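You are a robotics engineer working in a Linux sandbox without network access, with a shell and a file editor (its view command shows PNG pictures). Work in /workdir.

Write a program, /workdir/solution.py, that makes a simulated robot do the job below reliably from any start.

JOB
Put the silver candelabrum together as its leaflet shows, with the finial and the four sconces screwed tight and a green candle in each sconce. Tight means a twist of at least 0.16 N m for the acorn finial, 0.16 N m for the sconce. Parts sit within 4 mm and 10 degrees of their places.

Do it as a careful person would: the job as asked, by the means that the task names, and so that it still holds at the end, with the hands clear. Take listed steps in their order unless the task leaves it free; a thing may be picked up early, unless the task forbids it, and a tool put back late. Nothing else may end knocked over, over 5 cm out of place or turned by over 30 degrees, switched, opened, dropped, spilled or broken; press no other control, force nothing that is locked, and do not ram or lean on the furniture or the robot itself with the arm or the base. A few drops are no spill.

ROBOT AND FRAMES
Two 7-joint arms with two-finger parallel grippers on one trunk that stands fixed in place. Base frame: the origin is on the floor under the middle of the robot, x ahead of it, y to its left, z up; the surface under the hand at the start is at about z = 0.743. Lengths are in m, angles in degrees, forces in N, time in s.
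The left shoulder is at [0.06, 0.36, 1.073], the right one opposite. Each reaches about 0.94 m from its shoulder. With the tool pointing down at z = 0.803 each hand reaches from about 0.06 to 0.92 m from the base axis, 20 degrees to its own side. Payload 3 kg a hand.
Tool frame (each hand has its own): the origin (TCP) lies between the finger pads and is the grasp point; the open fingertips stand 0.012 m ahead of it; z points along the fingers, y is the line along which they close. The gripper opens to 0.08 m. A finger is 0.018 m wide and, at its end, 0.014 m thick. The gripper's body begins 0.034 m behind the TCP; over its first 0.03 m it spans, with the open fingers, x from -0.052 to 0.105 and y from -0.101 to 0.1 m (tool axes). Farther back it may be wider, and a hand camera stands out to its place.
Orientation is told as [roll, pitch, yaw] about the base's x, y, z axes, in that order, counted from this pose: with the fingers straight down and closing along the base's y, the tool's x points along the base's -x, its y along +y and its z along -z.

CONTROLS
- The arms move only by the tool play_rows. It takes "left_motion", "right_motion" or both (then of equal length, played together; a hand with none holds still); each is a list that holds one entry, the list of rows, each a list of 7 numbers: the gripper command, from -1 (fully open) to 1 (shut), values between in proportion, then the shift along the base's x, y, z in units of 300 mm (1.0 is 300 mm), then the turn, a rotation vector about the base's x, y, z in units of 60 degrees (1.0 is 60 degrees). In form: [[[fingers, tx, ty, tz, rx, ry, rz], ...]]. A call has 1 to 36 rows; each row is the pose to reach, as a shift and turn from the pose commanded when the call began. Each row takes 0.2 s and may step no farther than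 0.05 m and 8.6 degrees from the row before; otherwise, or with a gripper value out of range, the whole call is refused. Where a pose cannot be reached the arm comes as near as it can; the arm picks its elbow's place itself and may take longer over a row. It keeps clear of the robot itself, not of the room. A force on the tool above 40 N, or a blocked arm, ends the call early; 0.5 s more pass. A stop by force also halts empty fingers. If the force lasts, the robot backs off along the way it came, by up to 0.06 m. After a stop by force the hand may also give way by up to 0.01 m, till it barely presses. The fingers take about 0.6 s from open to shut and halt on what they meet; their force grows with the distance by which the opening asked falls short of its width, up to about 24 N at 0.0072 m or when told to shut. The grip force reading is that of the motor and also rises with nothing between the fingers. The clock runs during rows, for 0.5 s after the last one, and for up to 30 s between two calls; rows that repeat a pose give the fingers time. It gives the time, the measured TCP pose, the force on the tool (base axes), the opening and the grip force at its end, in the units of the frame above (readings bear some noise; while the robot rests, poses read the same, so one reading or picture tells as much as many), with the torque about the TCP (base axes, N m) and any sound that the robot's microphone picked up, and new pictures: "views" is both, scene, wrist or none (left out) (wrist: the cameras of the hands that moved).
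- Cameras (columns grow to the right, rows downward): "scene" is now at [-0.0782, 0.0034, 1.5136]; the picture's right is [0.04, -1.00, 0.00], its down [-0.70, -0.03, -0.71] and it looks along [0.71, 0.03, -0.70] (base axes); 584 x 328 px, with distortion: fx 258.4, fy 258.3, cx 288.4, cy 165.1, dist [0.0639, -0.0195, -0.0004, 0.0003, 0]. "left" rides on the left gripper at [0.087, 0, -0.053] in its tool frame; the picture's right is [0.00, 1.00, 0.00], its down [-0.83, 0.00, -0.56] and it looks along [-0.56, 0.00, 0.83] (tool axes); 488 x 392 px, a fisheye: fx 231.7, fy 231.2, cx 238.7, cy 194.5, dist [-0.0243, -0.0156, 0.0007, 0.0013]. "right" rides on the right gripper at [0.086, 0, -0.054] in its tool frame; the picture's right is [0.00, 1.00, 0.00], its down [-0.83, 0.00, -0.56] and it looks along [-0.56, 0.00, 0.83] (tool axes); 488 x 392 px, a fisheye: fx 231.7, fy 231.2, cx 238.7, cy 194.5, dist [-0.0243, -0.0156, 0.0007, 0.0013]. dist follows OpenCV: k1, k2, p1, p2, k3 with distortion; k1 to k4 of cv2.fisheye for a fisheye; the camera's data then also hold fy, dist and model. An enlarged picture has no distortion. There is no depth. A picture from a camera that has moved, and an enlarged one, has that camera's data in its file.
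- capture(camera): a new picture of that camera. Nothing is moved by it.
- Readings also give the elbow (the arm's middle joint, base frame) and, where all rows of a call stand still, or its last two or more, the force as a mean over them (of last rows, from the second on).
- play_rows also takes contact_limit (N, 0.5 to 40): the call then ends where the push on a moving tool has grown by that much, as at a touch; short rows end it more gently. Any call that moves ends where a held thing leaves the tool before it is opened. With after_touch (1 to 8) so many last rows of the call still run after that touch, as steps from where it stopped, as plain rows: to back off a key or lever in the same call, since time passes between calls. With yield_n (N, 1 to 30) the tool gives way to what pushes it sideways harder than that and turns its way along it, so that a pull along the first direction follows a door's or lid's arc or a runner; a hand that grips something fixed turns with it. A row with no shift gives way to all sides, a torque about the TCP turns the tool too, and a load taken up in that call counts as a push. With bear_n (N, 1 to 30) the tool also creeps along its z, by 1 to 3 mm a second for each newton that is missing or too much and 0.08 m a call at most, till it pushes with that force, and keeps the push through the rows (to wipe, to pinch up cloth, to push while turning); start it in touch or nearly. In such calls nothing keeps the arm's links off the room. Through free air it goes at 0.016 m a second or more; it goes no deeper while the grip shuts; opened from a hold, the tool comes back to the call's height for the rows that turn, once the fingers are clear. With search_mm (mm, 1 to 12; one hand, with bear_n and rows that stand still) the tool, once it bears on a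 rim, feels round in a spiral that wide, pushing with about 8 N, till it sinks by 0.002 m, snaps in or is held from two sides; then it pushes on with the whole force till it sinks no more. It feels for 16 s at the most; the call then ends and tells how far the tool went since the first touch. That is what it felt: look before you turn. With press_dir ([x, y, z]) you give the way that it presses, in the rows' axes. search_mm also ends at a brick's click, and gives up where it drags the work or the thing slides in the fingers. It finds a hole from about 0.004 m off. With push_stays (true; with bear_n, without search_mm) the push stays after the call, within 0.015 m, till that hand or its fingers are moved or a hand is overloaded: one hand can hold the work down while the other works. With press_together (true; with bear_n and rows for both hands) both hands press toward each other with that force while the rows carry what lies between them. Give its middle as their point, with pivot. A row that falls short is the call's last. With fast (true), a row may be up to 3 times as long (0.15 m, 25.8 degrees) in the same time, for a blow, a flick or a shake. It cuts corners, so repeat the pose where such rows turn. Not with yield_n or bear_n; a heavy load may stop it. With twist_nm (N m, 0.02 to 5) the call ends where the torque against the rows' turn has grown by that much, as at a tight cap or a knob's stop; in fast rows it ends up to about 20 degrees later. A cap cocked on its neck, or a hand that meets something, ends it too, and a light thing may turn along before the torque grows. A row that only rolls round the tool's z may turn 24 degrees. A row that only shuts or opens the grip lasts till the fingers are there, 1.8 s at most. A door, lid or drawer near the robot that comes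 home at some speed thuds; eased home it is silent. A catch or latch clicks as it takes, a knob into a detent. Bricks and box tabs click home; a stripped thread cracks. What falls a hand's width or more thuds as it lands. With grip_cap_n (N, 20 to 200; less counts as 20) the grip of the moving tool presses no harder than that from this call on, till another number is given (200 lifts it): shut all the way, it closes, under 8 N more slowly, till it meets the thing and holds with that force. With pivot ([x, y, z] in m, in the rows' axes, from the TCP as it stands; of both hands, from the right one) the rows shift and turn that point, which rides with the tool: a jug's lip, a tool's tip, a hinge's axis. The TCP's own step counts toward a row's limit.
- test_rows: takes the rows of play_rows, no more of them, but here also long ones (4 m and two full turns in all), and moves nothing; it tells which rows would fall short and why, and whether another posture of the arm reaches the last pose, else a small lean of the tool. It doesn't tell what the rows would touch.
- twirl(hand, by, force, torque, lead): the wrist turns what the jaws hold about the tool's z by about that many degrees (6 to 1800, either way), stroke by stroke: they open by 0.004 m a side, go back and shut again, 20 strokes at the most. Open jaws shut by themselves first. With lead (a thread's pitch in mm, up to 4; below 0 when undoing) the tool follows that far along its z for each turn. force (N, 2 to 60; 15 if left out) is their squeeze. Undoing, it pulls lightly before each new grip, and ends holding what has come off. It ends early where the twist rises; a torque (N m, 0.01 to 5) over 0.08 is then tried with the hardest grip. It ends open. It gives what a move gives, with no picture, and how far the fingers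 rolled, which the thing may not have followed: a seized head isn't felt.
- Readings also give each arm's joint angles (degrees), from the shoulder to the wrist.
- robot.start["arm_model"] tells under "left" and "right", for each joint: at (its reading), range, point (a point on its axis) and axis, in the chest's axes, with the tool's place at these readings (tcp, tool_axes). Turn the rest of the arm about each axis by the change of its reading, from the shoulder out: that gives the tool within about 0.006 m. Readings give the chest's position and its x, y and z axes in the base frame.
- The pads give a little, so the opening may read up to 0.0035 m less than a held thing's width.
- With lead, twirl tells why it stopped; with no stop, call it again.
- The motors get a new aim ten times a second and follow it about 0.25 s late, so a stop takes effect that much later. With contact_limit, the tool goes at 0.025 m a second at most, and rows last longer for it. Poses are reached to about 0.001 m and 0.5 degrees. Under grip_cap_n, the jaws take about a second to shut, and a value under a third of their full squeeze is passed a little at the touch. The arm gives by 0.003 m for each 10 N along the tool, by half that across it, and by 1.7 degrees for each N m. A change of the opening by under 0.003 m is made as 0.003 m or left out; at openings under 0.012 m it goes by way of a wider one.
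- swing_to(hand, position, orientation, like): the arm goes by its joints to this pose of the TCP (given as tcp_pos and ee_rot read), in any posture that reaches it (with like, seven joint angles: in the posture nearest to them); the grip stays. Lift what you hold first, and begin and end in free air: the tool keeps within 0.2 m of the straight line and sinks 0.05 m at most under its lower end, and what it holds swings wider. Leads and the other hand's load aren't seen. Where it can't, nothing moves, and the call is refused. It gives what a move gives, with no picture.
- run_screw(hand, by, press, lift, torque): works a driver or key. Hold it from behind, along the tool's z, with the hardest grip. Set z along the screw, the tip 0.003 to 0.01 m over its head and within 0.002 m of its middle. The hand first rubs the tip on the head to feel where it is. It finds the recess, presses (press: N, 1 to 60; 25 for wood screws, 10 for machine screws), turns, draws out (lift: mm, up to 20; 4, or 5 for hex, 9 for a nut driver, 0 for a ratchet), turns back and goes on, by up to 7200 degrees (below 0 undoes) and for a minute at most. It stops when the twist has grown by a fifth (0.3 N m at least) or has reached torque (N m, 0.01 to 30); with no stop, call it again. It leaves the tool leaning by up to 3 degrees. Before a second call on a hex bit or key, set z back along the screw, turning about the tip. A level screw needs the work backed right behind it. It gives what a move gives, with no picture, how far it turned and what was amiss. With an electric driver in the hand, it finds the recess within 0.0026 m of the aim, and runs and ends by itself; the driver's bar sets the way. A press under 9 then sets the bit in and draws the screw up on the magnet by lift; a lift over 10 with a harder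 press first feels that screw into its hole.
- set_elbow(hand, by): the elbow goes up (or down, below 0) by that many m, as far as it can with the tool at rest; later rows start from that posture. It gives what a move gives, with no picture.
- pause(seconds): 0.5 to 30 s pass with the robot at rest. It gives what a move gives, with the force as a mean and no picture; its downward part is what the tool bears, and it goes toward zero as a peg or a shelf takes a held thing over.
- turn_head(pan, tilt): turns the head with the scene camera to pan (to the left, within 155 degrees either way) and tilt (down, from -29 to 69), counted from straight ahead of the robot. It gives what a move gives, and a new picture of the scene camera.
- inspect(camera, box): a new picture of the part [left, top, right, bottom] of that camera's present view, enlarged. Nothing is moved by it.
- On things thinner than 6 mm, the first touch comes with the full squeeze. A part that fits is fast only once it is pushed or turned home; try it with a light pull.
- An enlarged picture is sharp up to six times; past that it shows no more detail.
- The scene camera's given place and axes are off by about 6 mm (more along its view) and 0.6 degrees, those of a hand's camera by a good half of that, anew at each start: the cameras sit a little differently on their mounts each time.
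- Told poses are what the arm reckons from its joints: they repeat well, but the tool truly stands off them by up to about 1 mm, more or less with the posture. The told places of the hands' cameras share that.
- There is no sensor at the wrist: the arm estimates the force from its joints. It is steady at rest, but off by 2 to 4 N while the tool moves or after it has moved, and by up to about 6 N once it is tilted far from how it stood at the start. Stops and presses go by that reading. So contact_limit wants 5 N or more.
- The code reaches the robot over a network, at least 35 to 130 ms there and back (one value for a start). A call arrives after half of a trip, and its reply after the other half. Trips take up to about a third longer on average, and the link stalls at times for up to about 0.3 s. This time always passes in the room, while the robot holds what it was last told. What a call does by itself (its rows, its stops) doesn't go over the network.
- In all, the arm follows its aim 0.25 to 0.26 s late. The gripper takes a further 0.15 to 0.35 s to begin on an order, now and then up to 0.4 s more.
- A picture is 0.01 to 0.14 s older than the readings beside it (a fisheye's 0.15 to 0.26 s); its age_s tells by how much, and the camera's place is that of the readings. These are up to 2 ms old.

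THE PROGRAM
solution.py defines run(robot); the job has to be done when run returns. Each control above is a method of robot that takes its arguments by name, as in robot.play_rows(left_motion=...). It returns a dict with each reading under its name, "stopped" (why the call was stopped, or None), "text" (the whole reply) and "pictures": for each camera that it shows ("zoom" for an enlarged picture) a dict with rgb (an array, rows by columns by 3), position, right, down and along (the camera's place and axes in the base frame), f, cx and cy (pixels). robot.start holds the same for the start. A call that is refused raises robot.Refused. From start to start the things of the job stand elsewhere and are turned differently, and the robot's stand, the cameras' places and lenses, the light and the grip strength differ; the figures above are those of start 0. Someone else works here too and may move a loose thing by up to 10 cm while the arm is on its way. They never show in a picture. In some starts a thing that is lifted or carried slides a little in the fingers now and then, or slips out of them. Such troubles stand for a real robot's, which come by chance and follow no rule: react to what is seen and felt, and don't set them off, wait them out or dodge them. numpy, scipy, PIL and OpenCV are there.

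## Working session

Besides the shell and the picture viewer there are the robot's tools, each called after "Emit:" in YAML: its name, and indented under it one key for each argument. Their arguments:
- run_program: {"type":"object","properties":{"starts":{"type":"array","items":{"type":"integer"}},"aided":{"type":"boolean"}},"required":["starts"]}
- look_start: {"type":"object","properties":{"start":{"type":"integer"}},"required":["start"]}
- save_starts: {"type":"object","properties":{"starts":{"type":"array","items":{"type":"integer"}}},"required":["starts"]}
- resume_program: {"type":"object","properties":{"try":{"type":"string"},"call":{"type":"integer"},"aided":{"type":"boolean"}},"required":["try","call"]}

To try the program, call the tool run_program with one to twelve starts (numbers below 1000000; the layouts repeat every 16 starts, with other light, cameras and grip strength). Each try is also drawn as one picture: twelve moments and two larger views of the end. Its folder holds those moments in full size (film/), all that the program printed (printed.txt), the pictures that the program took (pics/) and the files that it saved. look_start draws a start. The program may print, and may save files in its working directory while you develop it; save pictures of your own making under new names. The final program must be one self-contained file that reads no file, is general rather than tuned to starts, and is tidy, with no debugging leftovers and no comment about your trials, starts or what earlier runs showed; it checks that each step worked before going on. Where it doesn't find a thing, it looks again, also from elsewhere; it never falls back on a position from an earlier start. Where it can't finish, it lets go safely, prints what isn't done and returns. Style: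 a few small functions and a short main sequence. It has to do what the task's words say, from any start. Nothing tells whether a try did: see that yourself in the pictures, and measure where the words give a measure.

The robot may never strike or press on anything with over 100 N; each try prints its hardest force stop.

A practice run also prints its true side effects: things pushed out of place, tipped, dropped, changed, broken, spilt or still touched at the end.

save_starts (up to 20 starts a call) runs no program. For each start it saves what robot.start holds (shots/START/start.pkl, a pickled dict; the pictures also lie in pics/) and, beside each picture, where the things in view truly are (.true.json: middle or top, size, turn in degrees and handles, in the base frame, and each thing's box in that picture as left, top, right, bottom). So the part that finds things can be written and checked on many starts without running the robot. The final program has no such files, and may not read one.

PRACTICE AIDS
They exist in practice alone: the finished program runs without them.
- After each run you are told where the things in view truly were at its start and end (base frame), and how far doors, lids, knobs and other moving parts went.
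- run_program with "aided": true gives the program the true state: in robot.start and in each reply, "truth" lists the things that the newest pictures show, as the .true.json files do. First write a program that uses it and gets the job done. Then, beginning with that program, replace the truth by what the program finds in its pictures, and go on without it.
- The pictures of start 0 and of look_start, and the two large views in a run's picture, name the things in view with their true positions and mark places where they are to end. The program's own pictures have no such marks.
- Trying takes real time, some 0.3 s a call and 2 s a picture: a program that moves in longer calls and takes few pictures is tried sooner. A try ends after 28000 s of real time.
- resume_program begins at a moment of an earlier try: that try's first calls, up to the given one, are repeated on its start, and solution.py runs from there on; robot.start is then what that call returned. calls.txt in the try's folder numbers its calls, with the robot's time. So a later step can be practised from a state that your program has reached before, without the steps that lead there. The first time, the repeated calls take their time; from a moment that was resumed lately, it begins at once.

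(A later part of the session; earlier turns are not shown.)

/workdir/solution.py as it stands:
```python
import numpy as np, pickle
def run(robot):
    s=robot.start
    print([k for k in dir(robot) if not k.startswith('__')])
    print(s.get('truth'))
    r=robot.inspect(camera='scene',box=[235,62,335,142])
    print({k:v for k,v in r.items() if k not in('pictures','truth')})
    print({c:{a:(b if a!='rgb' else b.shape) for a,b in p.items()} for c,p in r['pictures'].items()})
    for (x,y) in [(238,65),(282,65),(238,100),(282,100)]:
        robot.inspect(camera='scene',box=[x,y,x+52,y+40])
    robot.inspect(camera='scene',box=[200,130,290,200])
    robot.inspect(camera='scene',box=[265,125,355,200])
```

View /workdir/tmp/a.png

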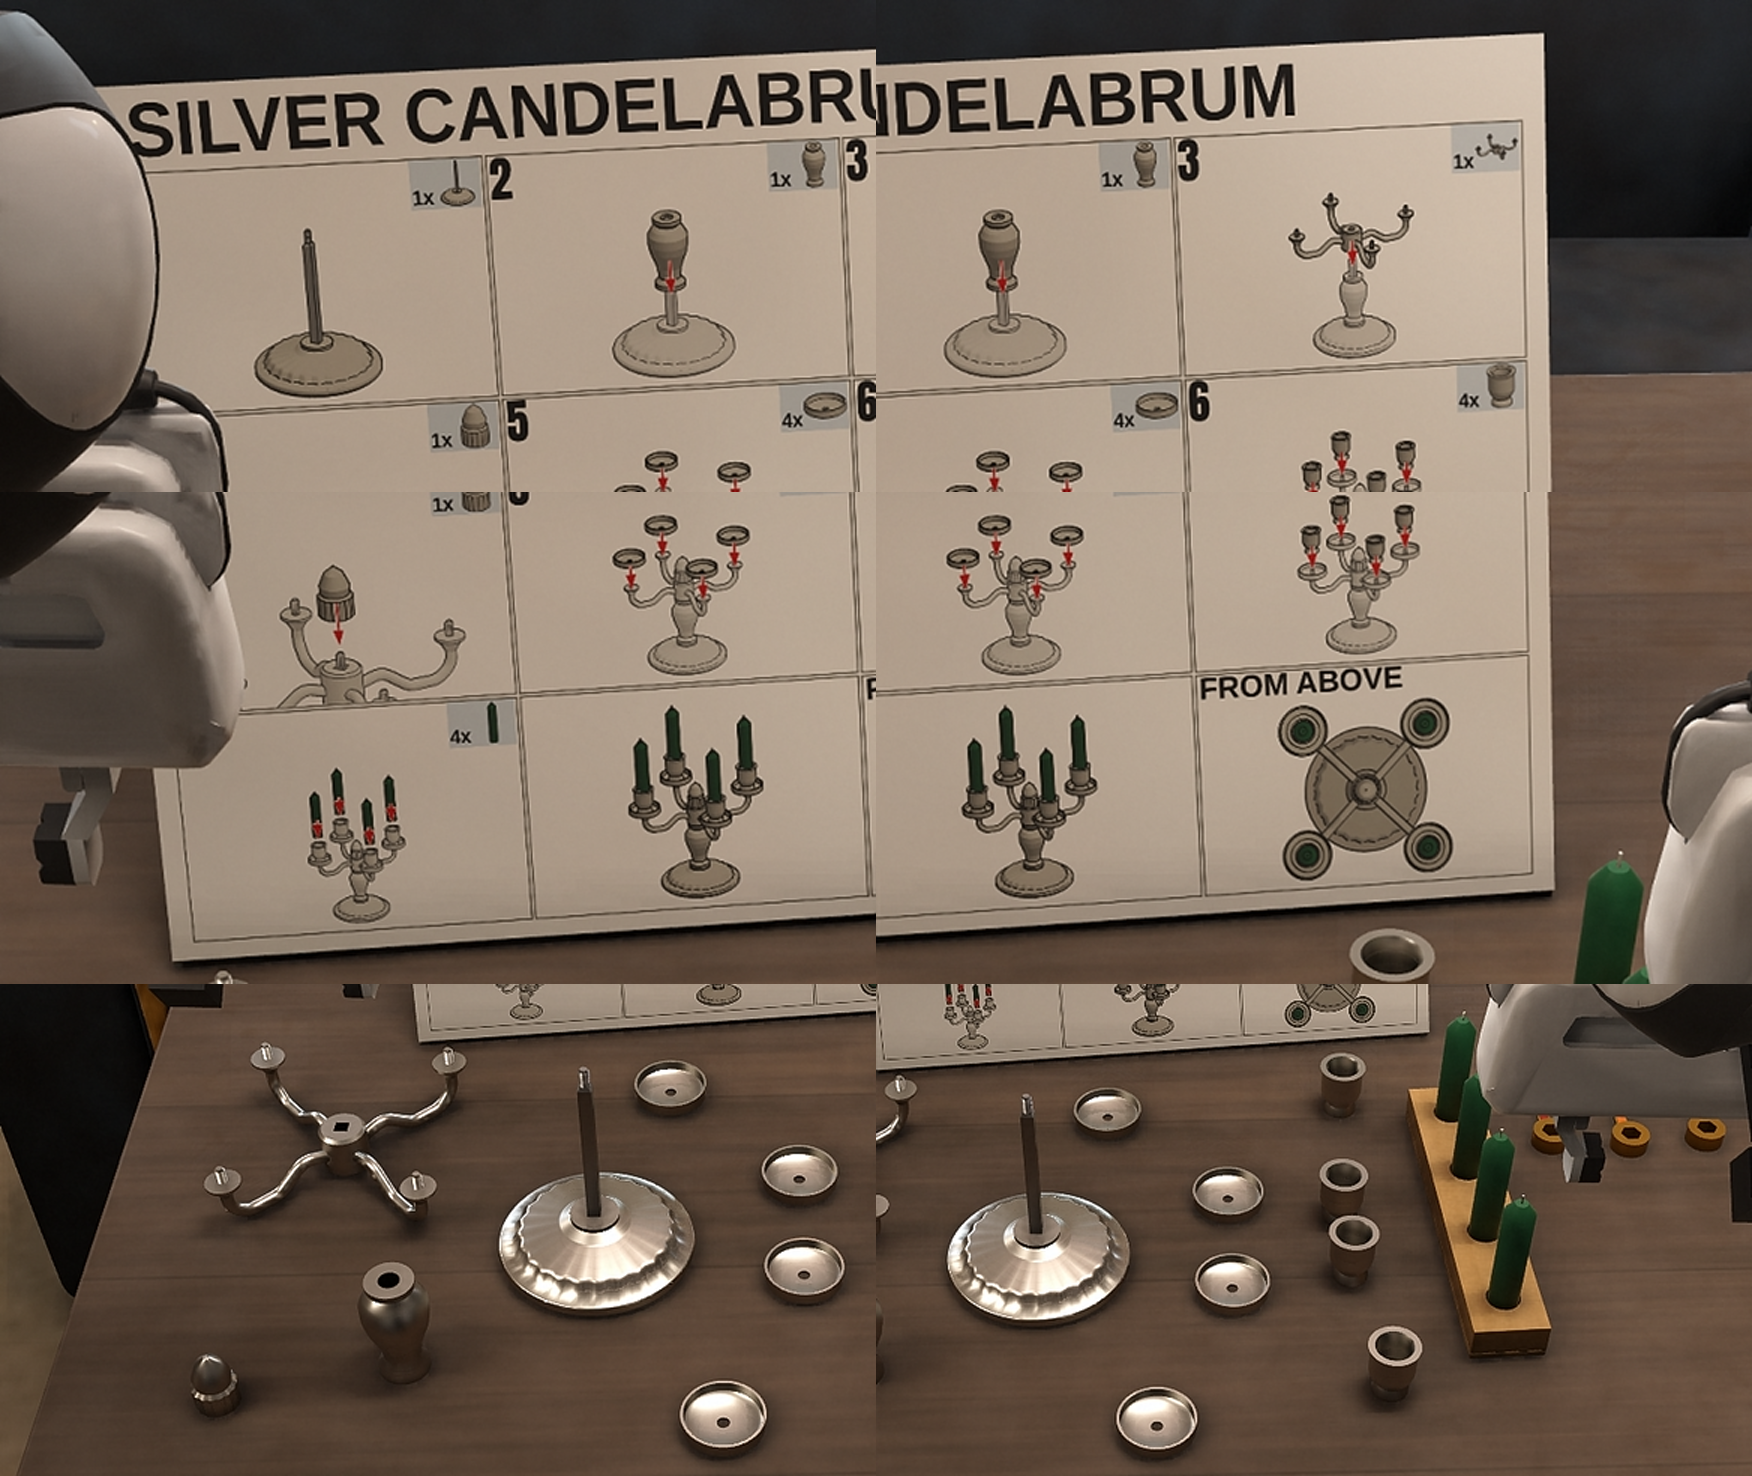

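```bash
cd /workdir; mkdir -p dev; cat > dev/lib0.py <<'EOF'
import numpy as np, cv2, pickle, time, os
from scipy.spatial.transform import Rotation as Rot
DOWN=np.diag([-1.,1,-1])
def rot(yaw,pitch=0,roll=0): return Rot.from_euler('xyz',[roll,pitch,yaw],degrees=True).as_matrix()@DOWN
def project(p,P):
    P=np.atleast_2d(P)-p['position']
    c=P@np.array([p['right'],p['down'],p['along']]).T
    r=np.hypot(c[:,0],c[:,1])+1e-12
    if p.get('model')=='fisheye':
        t=np.arctan2(r,c[:,2]); k=p['dist']
        s=t*(1+k[0]*t**2+k[1]*t**4+k[2]*t**6+k[3]*t**8)/r
    elif p.get('model')=='radial':
        q=(r/c[:,2])**2;k=p['dist']; s=(1+k[0]*q+k[1]*q*q)/c[:,2]
    else: s=1/c[:,2]
    return np.c_[p['cx']+p['f']*s*c[:,0],p['cy']+p.get('fy',p['f'])*s*c[:,1]]
LOG=[]
class Arm:
    def __init__(s,robot,side):
        s.robot=robot; s.side=side; s.read(robot.start); s.p=s.pos.copy(); s.R=s.Rm.copy(); s.g=-1 if s.width>0.078 else 1
        s.cam=None
    def read(s,r):
        s.last=r; k=s.side
        s.pos=np.array(r[k+'_tcp_pos']); e=r[k+'_ee_rot']; s.Rm=rot(e[2],e[1],e[0]); s.width=r[k+'_grip_width']; s.force=np.array(r[k+'_ft_force'])
    def say(s,tag):
        r=s.last;k=s.side
        extra=[l for l in r['text'].split('\n') if not l.startswith(('left_','right_','chest','head','time_s'))]
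        print(tag,k,'t',r['time_s'],'cmd',np.round(s.p,4),'pos',r[k+'_tcp_pos'],r[k+'_ee_rot'],'F',r[k+'_ft_force'],'M',r[k+'_moment'],'w',s.width,r[k+'_grip_force'],'q',r[k+'_joint angles'],r['stopped'],extra,flush=True)
    def sync(s): s.p=s.pos.copy(); s.R=s.Rm.copy()
    def move(s,p=None,R=None,w=None,step=0.045,turn=8,hold=0,**kw):
        p=s.p if p is None else np.array(p,float); R=s.R if R is None else R
        if w is not None: s.g=1-w/0.04
        while True:
            d=p-s.p; v=Rot.from_matrix(R@s.R.T).as_rotvec(degrees=True)
            n=max(1,int(np.ceil(max(np.linalg.norm(d)/step,np.linalg.norm(v)/turn))))
            m=min(n,36-hold)
            rows=[[float(s.g),*(d*i/n/0.3).tolist(),*(v*i/n/60).tolist()] for i in range(1,m+1)]
            r=s.robot.play_rows(**{s.side+'_motion':[rows+rows[-1:]*hold]},**kw); s.read(r)
            s.p=s.p+d*m/n; s.R=Rot.from_rotvec(v*m/n,degrees=True).as_matrix()@s.R
            if r['stopped'] or 'bear_n' in kw: s.sync(); return r
            if m==n: return r
    def view(s):
        if s.cam is None:
            c=s.robot.capture(camera=s.side)['pictures'][s.side]
            s.cam=dict(c); s.cam['position']=s.Rm.T@(c['position']-s.pos)
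            for a in('right','down','along'): s.cam[a]=s.Rm.T@c[a]
        c=dict(s.cam); c['position']=s.pos+s.Rm@c['position']
        for a in('right','down','along'): c[a]=s.Rm@c[a]
        return c
    def zoom(s,P,z,tag=''):
        u,v=project(s.view(),P)[0]; w,h=244/z,196/z
        u=np.clip(u,w,488-w); v=np.clip(v,h,392-h)
        r=s.robot.inspect(camera=s.side,box=[float(x) for x in(u-w,v-h,u+w,v+h)])
        pic=r['pictures']['zoom']; LOG.append(dict(tag=tag,pic=pic,pos=s.pos.copy(),R=s.Rm.copy(),truth=r.get('truth'),aim=np.array(P),side=s.side))
        return pic
def things(r):
    T={}
    for t in r['truth']: T.setdefault(t['name'].split()[-1],[]).append(t)
    return T
def dump(): pickle.dump(LOG,open('log.pkl','wb'))
EOF
cat > dev/e1.py <<'EOF'
def run(robot):
    print(os.getcwd(), os.path.exists('/workdir/dev/lib0.py'))
    T=things(robot.start); z0=T['foot'][0]['foot_top_z'][0]
    L=Arm(robot,'left'); Rr=Arm(robot,'right')
    def at(n,i,h): return np.array([*T[n][i]['centre'][:2],z0+h])
    t0=time.time()
    for n,h,top,z in [('finial',0.019,0.038,5),('stem',0.04,0.07,4),('branch',0.03,0.05,1.3),('foot',0.07,0.141,2.2)]:
        L.move([L.p[0],L.p[1],z0+0.2]); L.move(at(n,0,0.2)-[0.05,0,0]); L.move(at(n,0,top+0.03)-[0.05,0,0],hold=2); L.say(n)
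        L.zoom(at(n,0,h),z,n)
        if n=='branch':
            L.zoom(at(n,0,0.02),6,'hub'); L.zoom(at(n,0,0.04)+[-0.0615,0.0615,0],6,'stud')
        if n=='foot':
            L.zoom(at(n,0,0.13),6,'tip'); L.zoom(at(n,0,0.03),6,'collar')
        print(time.time()-t0)
    L.move([0.55,0.15,1.0],hold=2)
    for n,i,h,top,z in [('sconce',0,0.02,0.12,6),('pan',0,0.005,0.03,4.5),('candle',0,0.06,0.11,3)]:
        A=Rr
        A.move([A.p[0],A.p[1],z0+0.2]); A.move(at(n,i,0.2)-[0.06,0,0]) if n!='pan' else (L.move([0.55,0.35,1.0]),A.move(at(n,i,0.2)-[0.06,0,0])); A.move(at(n,i,top+0.02)-[0.06,0,0],hold=2); A.say(n)
        A.zoom(at(n,i,h),z,n)
    Rr.move([0.5,-0.12,1.0],hold=2)
    L.move([0.5,0.16,1.0],rot(-90,-40),hold=2); L.say('side')
    L.zoom(Rr.pos+[0,0,0.07],2.2,'hand side')
    Rr.move(R=rot(90),w=0.03,hold=4)
    L.zoom(Rr.pos+[0,0,0.07],2.5,'hand front')
    L.zoom(Rr.pos+[0,0,0.01],6,'fingers')
    Rr.zoom(Rr.pos,3,'own')
    dump();print(time.time()-t0)
EOF
cat dev/lib0.py dev/e1.py > solution.py
cat > dev/sheet.py <<'EOF'
import sys,pickle,cv2,numpy as np
def sheet(ims,out,cols=4,tags=None,scale=1):
    h=max(i.shape[0] for i in ims); w=max(i.shape[1] for i in ims)
    rows=(len(ims)+cols-1)//cols; M=np.zeros((rows*h,cols*w,3),np.uint8)
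    for k,i in enumerate(ims):
        i=np.ascontiguousarray(i).copy()
        if tags: cv2.putText(i,str(tags[k]),(4,int(16/scale)),0,0.5/scale,(255,255,0),1 if scale>0.7 else 2)
        M[k//cols*h:k//cols*h+i.shape[0],k%cols*w:k%cols*w+i.shape[1]]=i
    if scale!=1: M=cv2.resize(M,None,fx=scale,fy=scale,interpolation=cv2.INTER_AREA)
    cv2.imwrite(out,M[...,::-1])
if __name__=='__main__':
    L=pickle.load(open(sys.argv[1]+'/log.pkl','rb'))
    idx=eval(sys.argv[2]) if len(sys.argv)>2 and sys.argv[2] else range(len(L))
    sc=float(sys.argv[3]) if len(sys.argv)>3 else 1
    sheet([L[i]['pic']['rgb'] for i in idx],'tmp/a.png',min(len(idx),int(4/sc)),[f"{i} {L[i]['tag']}" for i in idx],sc)
EOF
```

```text
(no output)
```

Emit:
run_program:
  starts: [1]
  aided: true

```text
start 1: the program ran to its end; ended at 43 s after 43 calls; force stops 0; side effects: none; picture: runs/003_start1/film.png
truly, at the start (base frame, m): candelabrum foot middle [0.702, 0.118, 0.811], turned -90.0 degrees; baluster stem middle [0.602, 0.221, 0.776], turned -75.0 degrees; four-armed branch middle [0.775, 0.286, 0.763], turned -91.0 degrees; drip pan middle [0.564, 0.035, 0.746], turned -100.0 degrees; green candle middle [0.655, -0.178, 0.796], turned -84.0 degrees; drip pan middle [0.68, -0.009, 0.746], turned -95.0 degrees; green candle middle [0.715, -0.172, 0.796], turned -84.0 degrees; drip pan middle [0.765, -0.005, 0.746], turned -76.0 degrees; green candle middle [0.775, -0.166, 0.796], turned -84.0 degrees; drip pan middle [0.849, 0.082, 0.746], turned -122.0 degrees; green candle middle [0.834, -0.16, 0.796], turned -84.0 degrees; acorn finial middle [0.572, 0.322, 0.76], turned -93.0 degrees; sconce middle [0.6, -0.106, 0.76], turned -77.0 degrees;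 sconce middle [0.697, -0.086, 0.76], turned -96.0 degrees; sconce middle [0.752, -0.081, 0.76], turned -48.0 degrees; sconce middle [0.867, -0.085, 0.76], turned -76.0 degrees
truly, at the end (base frame, m): candelabrum foot middle [0.702, 0.118, 0.811], turned -90.0 degrees; baluster stem middle [0.602, 0.221, 0.776], turned -75.0 degrees; four-armed branch middle [0.775, 0.286, 0.763], turned -91.0 degrees; drip pan middle [0.564, 0.035, 0.746], turned -100.0 degrees; green candle middle [0.655, -0.178, 0.796], turned -84.0 degrees; drip pan middle [0.68, -0.009, 0.746], turned -95.0 degrees; green candle middle [0.715, -0.172, 0.796], turned -84.0 degrees; drip pan middle [0.765, -0.005, 0.746], turned -76.0 degrees; green candle middle [0.775, -0.166, 0.796], turned -84.0 degrees; drip pan middle [0.849, 0.082, 0.746], turned -122.0 degrees; green candle middle [0.834, -0.16, 0.796], turned -84.0 degrees; acorn finial middle [0.572, 0.322, 0.76], turned -93.0 degrees; sconce middle [0.6, -0.106, 0.76], turned -77.0 degrees; sconce middle [0.697, -0.086, 0.76], turned -96.0 degrees; sconce middle [0.752, -0.081, 0.76], turned -48.0 degrees; sconce middle [0.867, -0.085, 0.76], turned -76.0 degrees
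/workdir/runs/003_start1 True
finial left t 3.8 cmd [0.522 0.322 0.809] pos [0.5222, 0.3222, 0.8096] [0.0, 0.0, -0.2] F [-1.1, -0.3, 0.5] M [0.09, -0.13, -0.19] w 0.08 0.1 q [2.9, 16.9, 1.6, 143.8, -1.4, 19.4, 5.5] None ["left joints allow a turn about the tool's z of: [260.0, -160.0]"]
3.1632606983184814
stem left t 7.8 cmd [0.552 0.221 0.841] pos [0.5516, 0.221, 0.8412] [0.0, 0.0, -0.2] F [0.5, 0.9, 0.7] M [-0.01, 0.11, -0.12] w 0.08 0.1 q [8.8, 17.3, 6.5, 135.3, -4.2, 27.6, 18.6] None ["left joints allow a turn about the tool's z of: [260.0, -140.0]"]
5.834784030914307
branch left t 12.1 cmd [0.725 0.286 0.821] pos [0.7251, 0.2863, 0.8209] [0.0, 0.0, -0.2] F [-0.3, 0.1, 0.7] M [-0.02, 0.08, -0.17] w 0.08 0.1 q [3.6, 39.9, 3.1, 98.9, -3.0, 41.3, 8.0] None ["left joints allow a turn about the tool's z of: [240.0, -140.0]"]
9.727365732192993
foot left t 16.2 cmd [0.652 0.118 0.912] pos [0.6518, 0.1183, 0.9122] [0.0, 0.0, -0.2] F [-0.5, -1.0, -0.2] M [0.11, 0.01, -0.09] w 0.08 0.1 q [15.5, 26.4, 7.2, 106.6, -4.4, 47.3, 24.9] None ["left joints allow a turn about the tool's z of: [260.0, -100.0]"]
13.302000761032104
sconce right t 21.6 cmd [ 0.54  -0.106  0.881] pos [0.5399, -0.1064, 0.8811] [-0.1, 0.1, 0.0] F [-0.9, 2.3, -0.1] M [-0.29, -0.14, 0.14] w 0.08 0.0 q [18.4, 16.2, 9.3, 128.8, -4.5, 35.4, 31.0] None ["right joints allow a turn about the tool's z of: [130.0, -270.0]"]
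pan right t 28.1 cmd [0.504 0.035 0.791] pos [0.5038, 0.0353, 0.791] [-0.1, 0.0, 0.0] F [-1.1, 0.6, -0.1] M [0.01, -0.2, 0.12] w 0.08 0.0 q [30.7, 34.3, 10.6, 116.2, -11.8, 30.5, 49.6] None ["right joints allow a turn about the tool's z of: [110.0, -290.0]"]
candle right t 32.6 cmd [ 0.595 -0.178  0.871] pos [0.595, -0.1781, 0.8711] [-0.1, 0.1, 0.0] F [0.3, 1.6, 0.1] M [-0.09, 0.04, 0.15] w 0.08 0.0 q [12.6, 20.2, 6.1, 124.2, -3.6, 35.9, 21.3] None ["right joints allow a turn about the tool's z of: [140.0, -260.0]"]
side left t 38.8 cmd [0.5  0.16 1.  ] pos [0.5, 0.1601, 1.0008] [0.2, -40.2, -90.1] F [-1.7, -0.3, 0.4] M [0.15, 0.09, -0.12] w 0.08 0.1 q [25.4, -7.3, -10.4, 142.4, 54.7, 47.8, -114.4] None ["left joints allow a turn about the tool's z of: [90.0, -230.0]"]
34.3416485786438
```

```bash
cd /workdir; python3 dev/sheet.py runs/003_start1
```

```text
(no output)
```

View /workdir/tmp/a.png

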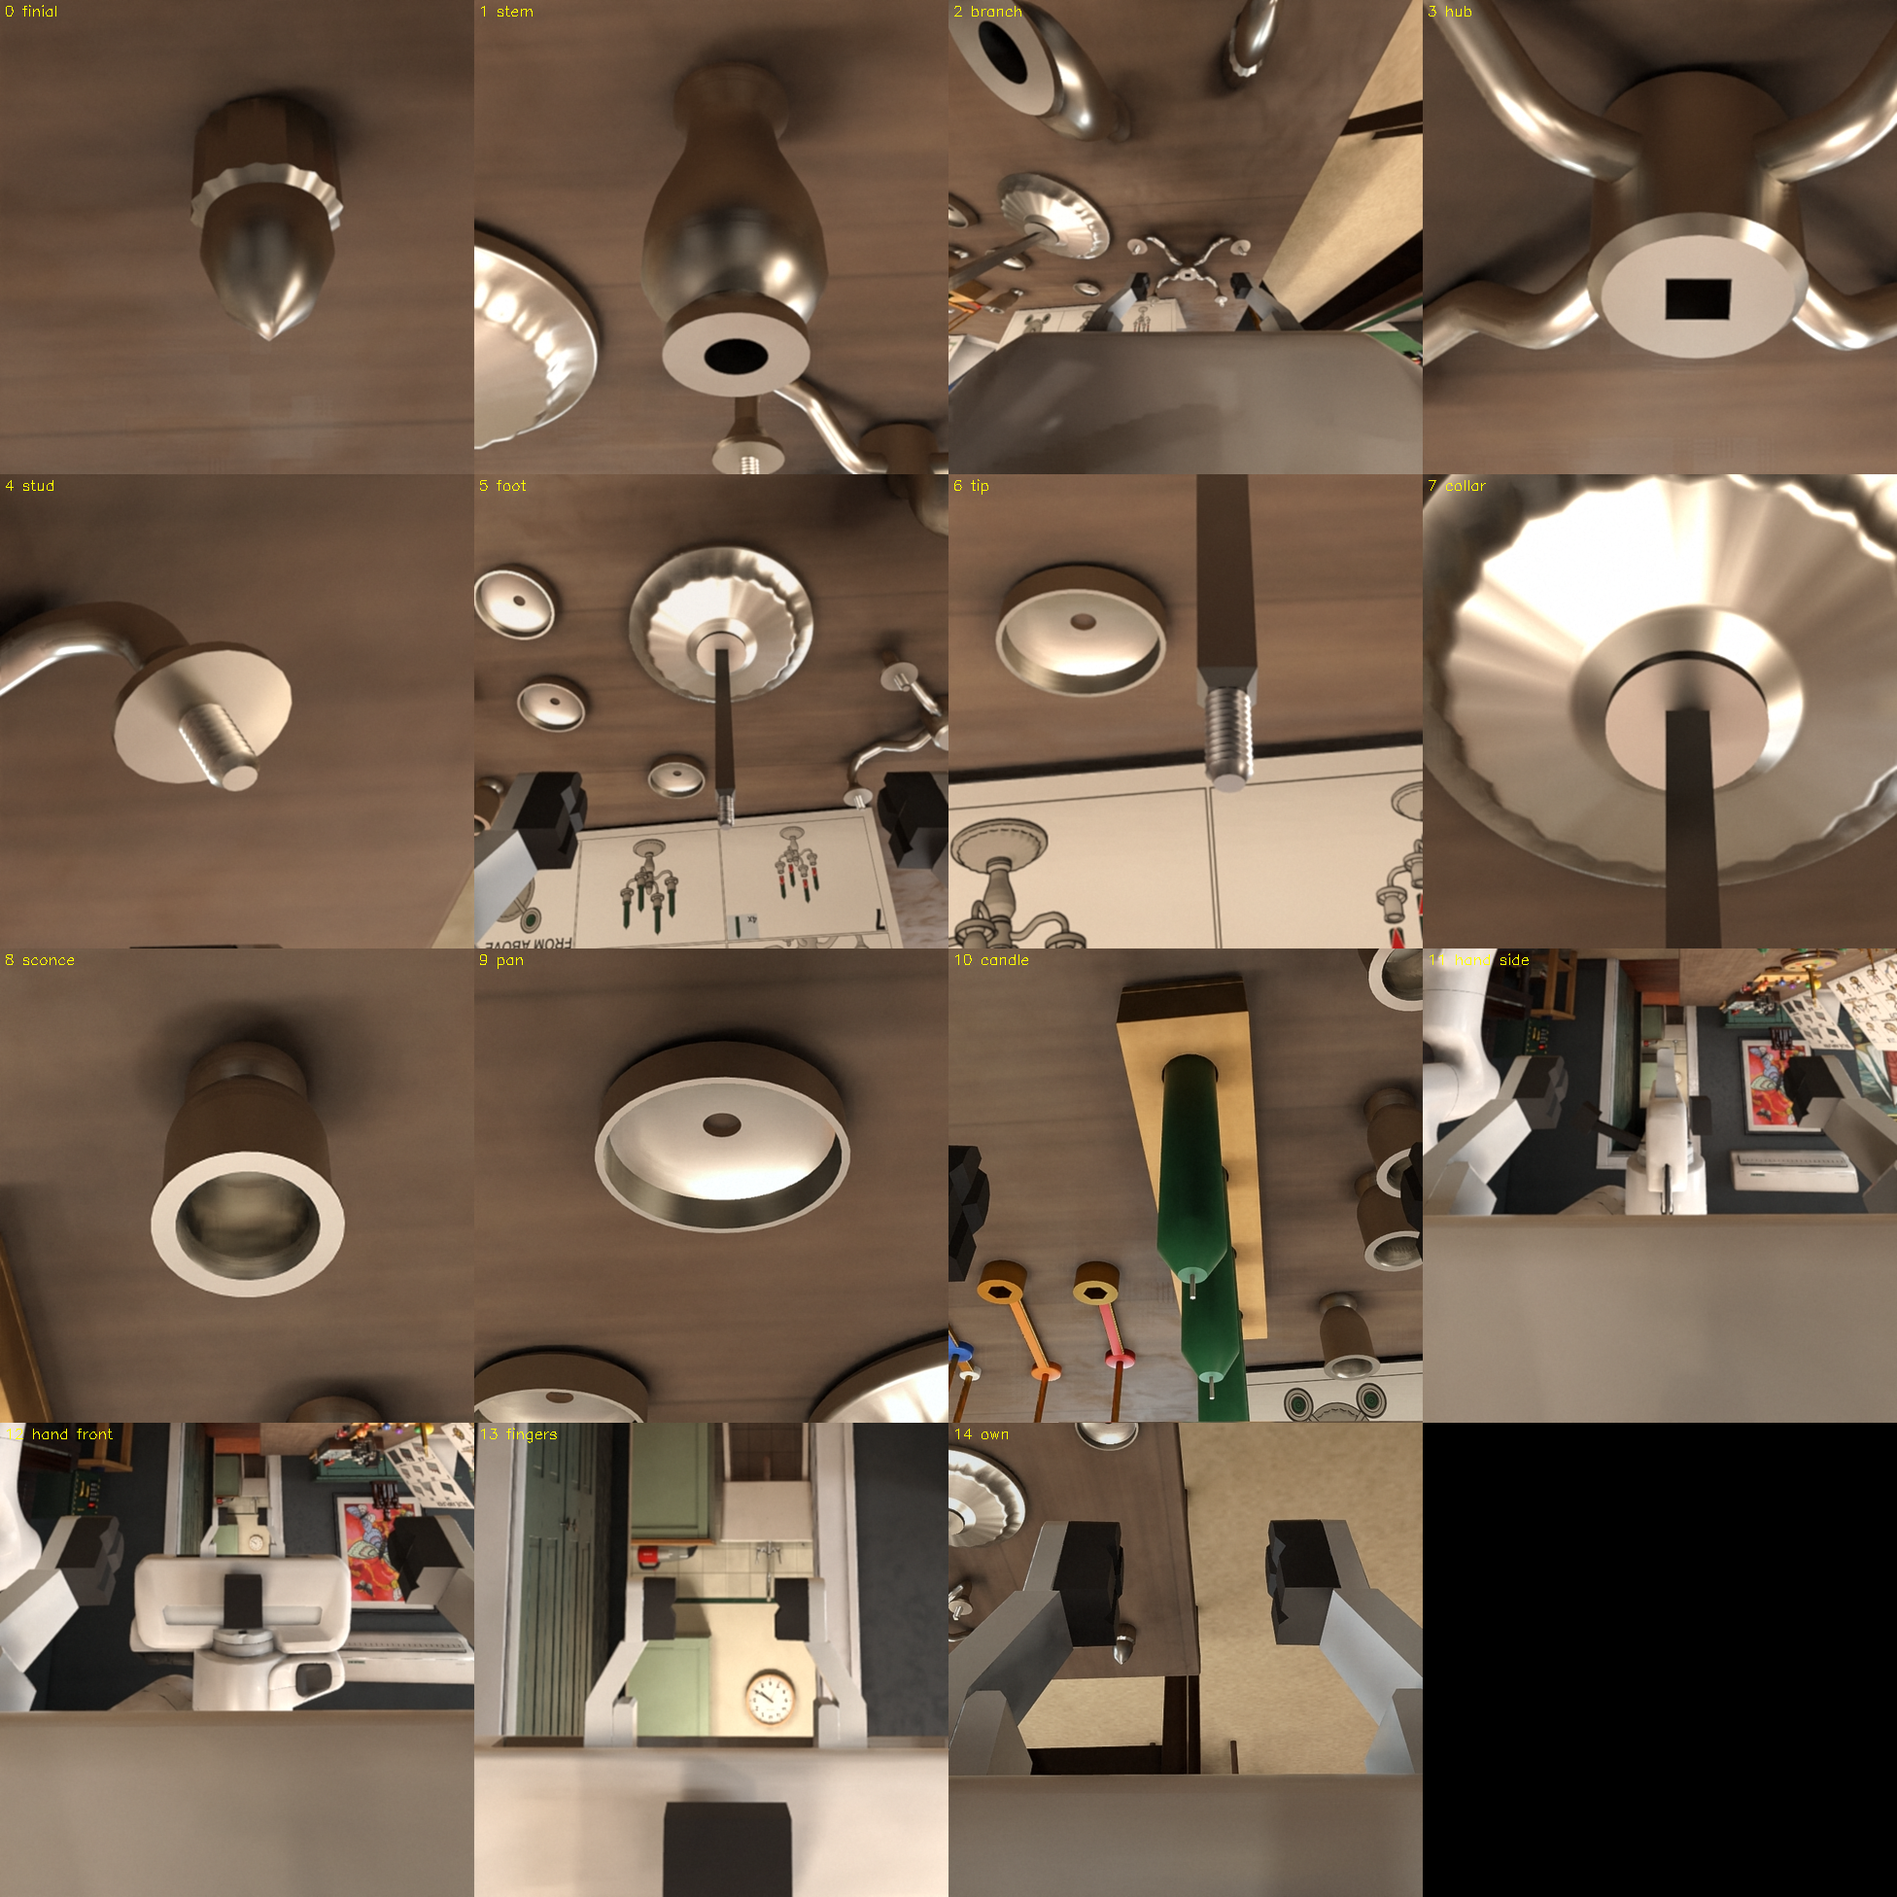

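```bash
cd /workdir; python3 -c "
import pickle,numpy as np
L=pickle.load(open('runs/003_start1/log.pkl','rb'))
for l in L[:7]: print(l['tag'],{k:v for k,v in l['pic'].items() if k!='rgb'})
"
cat > dev/e2.py <<'EOF'
def run(robot):
    T=things(robot.start); z0=T['foot'][0]['foot_top_z'][0]
    L=Arm(robot,'left'); Rr=Arm(robot,'right')
    def at(n,i,h): return np.array([*T[n][i]['centre'][:2],z0+h])
    def eye(A,P,yaw,pitch,out,up):
        R=rot(yaw,pitch); c=P+rot(yaw)[:,0]*out+[0,0,up]
        A.move(c-R@[0.087,0,-0.053],R,hold=3); A.say('eye')
    Rr.move([0.45,-0.45,1.05])
    for yaw,pitch,out,up in [(0,0,.13,.23),(-70,0,.13,.23),(-140,0,.13,.23),(-200,15,.10,.24),(-100,20,0.0,.25),(0,-25,.2,.2),(60,0,.13,.23)]:
        eye(L,at('foot',0,0),yaw,pitch,out,up)
        L.zoom(at('foot',0,0.03),6,'collar'); L.zoom(at('foot',0,0.03),3,'foot'); L.zoom(at('foot',0,0.135),6,'tip')
    for yaw,pitch,out,up in [(60,0,.12,.23),(-20,0,.1,.16),(-20,0,.1,.23),(-110,0,.13,.23),(-190,0,0.02,.23)]:
        eye(L,at('stem',0,0),yaw,pitch,out,up)
        L.zoom(at('stem',0,0.05),6,'stem')
    for yaw,pitch,out,up in [(-190,0,0.1,.23),(-100,0,0.1,.17),(0,0,0.1,.17),(0,0,0.0,.17),(0,0,0.14,.17),(0,0,0.14,.08),(0,0,0.14,.23)]:
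        eye(L,at('finial',0,0),yaw,pitch,out,up)
        L.zoom(at('finial',0,0.02),6,'finial')
    for yaw,pitch,out,up in [(0,0,.13,.23),(-90,0,.13,.23),(-180,0,.08,.23),(-60,0,0.05,.23),(70,0,.13,.23)]:
        eye(L,at('branch',0,0),yaw,pitch,out,up)
        L.zoom(at('branch',0,0.025),6,'hub')
        L.zoom(at('branch',0,0.04)+[-0.0615,0.0615,0],6,'stud');L.zoom(at('branch',0,0.04)+[0.0615,-0.0615,0],6,'stud2')
    L.move([0.45,0.45,1.05],rot(0))
    for yaw,pitch,out,up in [(0,0,.13,.23),(-70,0,.13,.23),(20,-25,.2,.2),(90,20,0.0,.25),(140,0,.13,.23),(200,15,.10,.24)]:
        eye(Rr,at('sconce',0,0),yaw,pitch,out,up)
        Rr.zoom(at('sconce',0,0.03),6,'sconce');Rr.zoom(at('candle',0,0.07),4,'candle')
    for yaw,pitch,out,up in [(180,0,.1,.23),(90,0,.13,.23),(-60,0,.05,.23),(0,0,.1,.23),(0,0,.1,.1),(0,0,.1,.25)]:
        eye(Rr,at('pan',0,0),yaw,pitch,out,up)
        Rr.zoom(at('pan',0,0.005),5,'pan')
    dump()
EOF
cat dev/lib0.py dev/e2.py > solution.py
```

```text
finial {'position': array([0.436 , 0.3238, 0.8633]), 'right': array([ 1.8e-03,  1.0e+00, -8.0e-04]), 'down': array([ 0.8274, -0.001 ,  0.5616]), 'along': array([ 0.5616, -0.0016, -0.8274]), 'f': 1035.4, 'cx': 254.2, 'cy': -123.4, 'age_s': 0.193}
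stem {'position': array([0.4654, 0.2226, 0.8946]), 'right': array([ 0.0017,  1.    , -0.0011]), 'down': array([ 8.272e-01, -8.000e-04,  5.620e-01]), 'along': array([ 0.562 , -0.0019, -0.8272]), 'f': 820.1, 'cx': 251.1, 'cy': -11.8, 'age_s': 0.197}
branch {'position': array([0.6387, 0.288 , 0.8747]), 'right': array([ 1.5e-03,  1.0e+00, -8.0e-04]), 'down': array([ 0.8274, -0.0009,  0.5616]), 'along': array([ 0.5616, -0.0015, -0.8274]), 'f': 113.8, 'cx': 243.8, 'cy': 243.8, 'age_s': 0.181}
hub {'position': array([0.6387, 0.288 , 0.8747]), 'right': array([ 1.5e-03,  1.0e+00, -8.0e-04]), 'down': array([ 0.8273, -0.0009,  0.5616]), 'along': array([ 0.5616, -0.0015, -0.8273]), 'f': 1284.2, 'cx': 256.3, 'cy': -136.7, 'age_s': 0.175}
stud {'position': array([0.6387, 0.2879, 0.8747]), 'right': array([ 1.5e-03,  1.0e+00, -8.0e-04]), 'down': array([ 0.8274, -0.0009,  0.5616]), 'along': array([ 0.5616, -0.0016, -0.8274]), 'f': 1030.2, 'cx': -304.2, 'cy': 155.8, 'age_s': 0.202}
foot {'position': array([0.5655, 0.1199, 0.966 ]), 'right': array([ 1.6e-03,  1.0e+00, -9.0e-04]), 'down': array([ 8.273e-01, -8.000e-04,  5.618e-01]), 'along': array([ 0.5618, -0.0016, -0.8273]), 'f': 413.7, 'cx': 248.5, 'cy': 173.7, 'age_s': 0.186}
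tip {'position': array([0.5655, 0.1199, 0.9661]), 'right': array([ 1.5e-03,  1.0e+00, -9.0e-04]), 'down': array([ 8.273e-01, -8.000e-04,  5.618e-01]), 'along': array([ 0.5618, -0.0016, -0.8273]), 'f': 1243.7, 'cx': 257.8, 'cy': -251.1, 'age_s': 0.202}
```

Emit:
run_program:
  starts: [1]
  aided: true

```text
start 1: the program ran to its end; ended at 112 s after 106 calls; force stops 0; side effects: none; picture: runs/004_start1/film.png
truly, at the start (base frame, m): candelabrum foot middle [0.702, 0.118, 0.811], turned -90.0 degrees; baluster stem middle [0.602, 0.221, 0.776], turned -75.0 degrees; four-armed branch middle [0.775, 0.286, 0.763], turned -91.0 degrees; drip pan middle [0.564, 0.035, 0.746], turned -100.0 degrees; green candle middle [0.655, -0.178, 0.796], turned -84.0 degrees; drip pan middle [0.68, -0.009, 0.746], turned -95.0 degrees; green candle middle [0.715, -0.172, 0.796], turned -84.0 degrees; drip pan middle [0.765, -0.005, 0.746], turned -76.0 degrees; green candle middle [0.775, -0.166, 0.796], turned -84.0 degrees; drip pan middle [0.849, 0.082, 0.746], turned -122.0 degrees; green candle middle [0.834, -0.16, 0.796], turned -84.0 degrees; acorn finial middle [0.572, 0.322, 0.76], turned -93.0 degrees; sconce middle [0.6, -0.106, 0.76], turned -77.0 degrees; sconce middle [0.697, -0.086, 0.76], turned -96.0 degrees; sconce middle [0.752, -0.081, 0.76], turned -48.0 degrees; sconce middle [0.867, -0.085, 0.76], turned -76.0 degrees
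truly, at the end (base frame, m): candelabrum foot middle [0.702, 0.118, 0.811], turned -90.0 degrees; baluster stem middle [0.602, 0.221, 0.776], turned -75.0 degrees; four-armed branch middle [0.775, 0.286, 0.763], turned -91.0 degrees; drip pan middle [0.564, 0.035, 0.746], turned -100.0 degrees; green candle middle [0.655, -0.178, 0.796], turned -84.0 degrees; drip pan middle [0.68, -0.009, 0.746], turned -95.0 degrees; green candle middle [0.715, -0.172, 0.796], turned -84.0 degrees; drip pan middle [0.765, -0.005, 0.746], turned -76.0 degrees; green candle middle [0.775, -0.166, 0.796], turned -84.0 degrees; drip pan middle [0.849, 0.082, 0.746], turned -122.0 degrees; green candle middle [0.834, -0.16, 0.796], turned -84.0 degrees; acorn finial middle [0.572, 0.322, 0.76], turned -93.0 degrees; sconce middle [0.6, -0.106, 0.76], turned -77.0 degrees; sconce middle [0.697, -0.086, 0.76], turned -96.0 degrees; sconce middle [0.752, -0.081, 0.76], turned -48.0 degrees; sconce middle [0.867, -0.085, 0.76], turned -76.0 degrees
0.0 q [21.5, 0.9, 0.7, 151.6, -26.4, 2.7, 28.3] None ["right joints allow a turn about the tool's z of: [90.0, -230.0]"]
eye right t 89.6 cmd [ 0.6    -0.0424  0.9114] pos [0.5998, -0.043, 0.911] [0.0, 19.9, 89.8] F [-0.1, 0.4, 1.2] M [0.07, 0.09, 0.01] w 0.08 0.0 q [25.7, 30.6, 10.4, 98.6, -23.7, 65.3, -41.9] None ["right joints allow a turn about the tool's z of: [170.0, -180.0]"]
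eye right t 92.3 cmd [ 0.6329 -0.1336  0.918 ] pos [0.6331, -0.1336, 0.9178] [-0.1, 0.1, 140.1] F [-0.4, 2.0, -0.1] M [-0.05, 0.01, 0.06] w 0.08 0.0 q [0.9, 23.9, 21.9, 111.9, -12.1, 46.3, -110.6] None ["right joints allow a turn about the tool's z of: [270.0, -120.0]"]
eye right t 95.2 cmd [ 0.6279 -0.0958  0.9073] pos [0.6281, -0.0959, 0.9076] [-0.1, 14.9, -160.1] F [1.3, 0.1, 0.7] M [0.0, 0.15, 0.1] w 0.08 0.1 q [-3.3, 23.6, 27.7, 120.6, -26.4, 25.3, -156.3] None ["right joints allow a turn about the tool's z of: [330.0, -70.0]"]
eye right t 97.2 cmd [0.577 0.035 0.918] pos [0.5765, 0.035, 0.9181] [-0.2, 0.2, 180.0] F [-0.5, 0.7, 0.7] M [-0.03, -0.05, 0.15] w 0.08 0.0 q [11.4, 30.7, 29.1, 103.5, -18.7, 50.3, -130.9] None ["right joints allow a turn about the tool's z of: [290.0, -100.0]"]
eye right t 100.8 cmd [ 0.564 -0.008  0.918] pos [0.5643, -0.0077, 0.9179] [-0.1, -0.3, 90.0] F [-0.3, 0.5, 0.3] M [0.0, -0.03, 0.14] w 0.08 0.0 q [20.5, 22.7, 15.2, 112.5, -7.9, 45.5, -49.9] None ["right joints allow a turn about the tool's z of: [180.0, -190.0]"]
eye right t 105.8 cmd [0.5825 0.003  0.918 ] pos [0.5821, 0.0032, 0.9179] [-0.1, -0.2, -60.0] F [1.5, 0.3, -0.6] M [0.08, 0.24, 0.1] w 0.08 0.1 q [41.9, 25.5, -7.7, 107.2, 4.2, 47.8, 92.1] None ["right joints allow a turn about the tool's z of: [30.0, -330.0]"]
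eye right t 108.6 cmd [0.551 0.035 0.918] pos [0.5507, 0.035, 0.9182] [-0.1, -0.2, -0.2] F [0.1, 1.9, 0.5] M [-0.05, -0.05, 0.13] w 0.08 0.1 q [37.9, 24.3, 1.1, 108.9, -0.9, 46.8, 39.7] None ["right joints allow a turn about the tool's z of: [110.0, -280.0]"]
eye right t 110.4 cmd [0.551 0.035 0.788] pos [0.5506, 0.0348, 0.7884] [-0.1, -0.2, -0.2] F [0.5, 2.1, 0.8] M [-0.15, 0.01, 0.15] w 0.08 0.0 q [37.9, 38.3, 0.9, 108.2, -1.5, 33.4, 40.1] None ["right joints allow a turn about the tool's z of: [110.0, -280.0]"]
eye right t 112.4 cmd [0.551 0.035 0.938] pos [0.5505, 0.0348, 0.9381] [-0.1, -0.2, -0.2] F [-1.3, 0.8, -0.3] M [-0.08, -0.04, 0.11] w 0.08 0.0 q [37.4, 22.5, 1.6, 108.4, -1.1, 49.1, 39.8] None ["right joints allow a turn about the tool's z of: [110.0, -280.0]"]
```

```bash
cd /workdir; python3 dev/sheet.py runs/004_start1 "" 0.44
```

```text
(no output)
```

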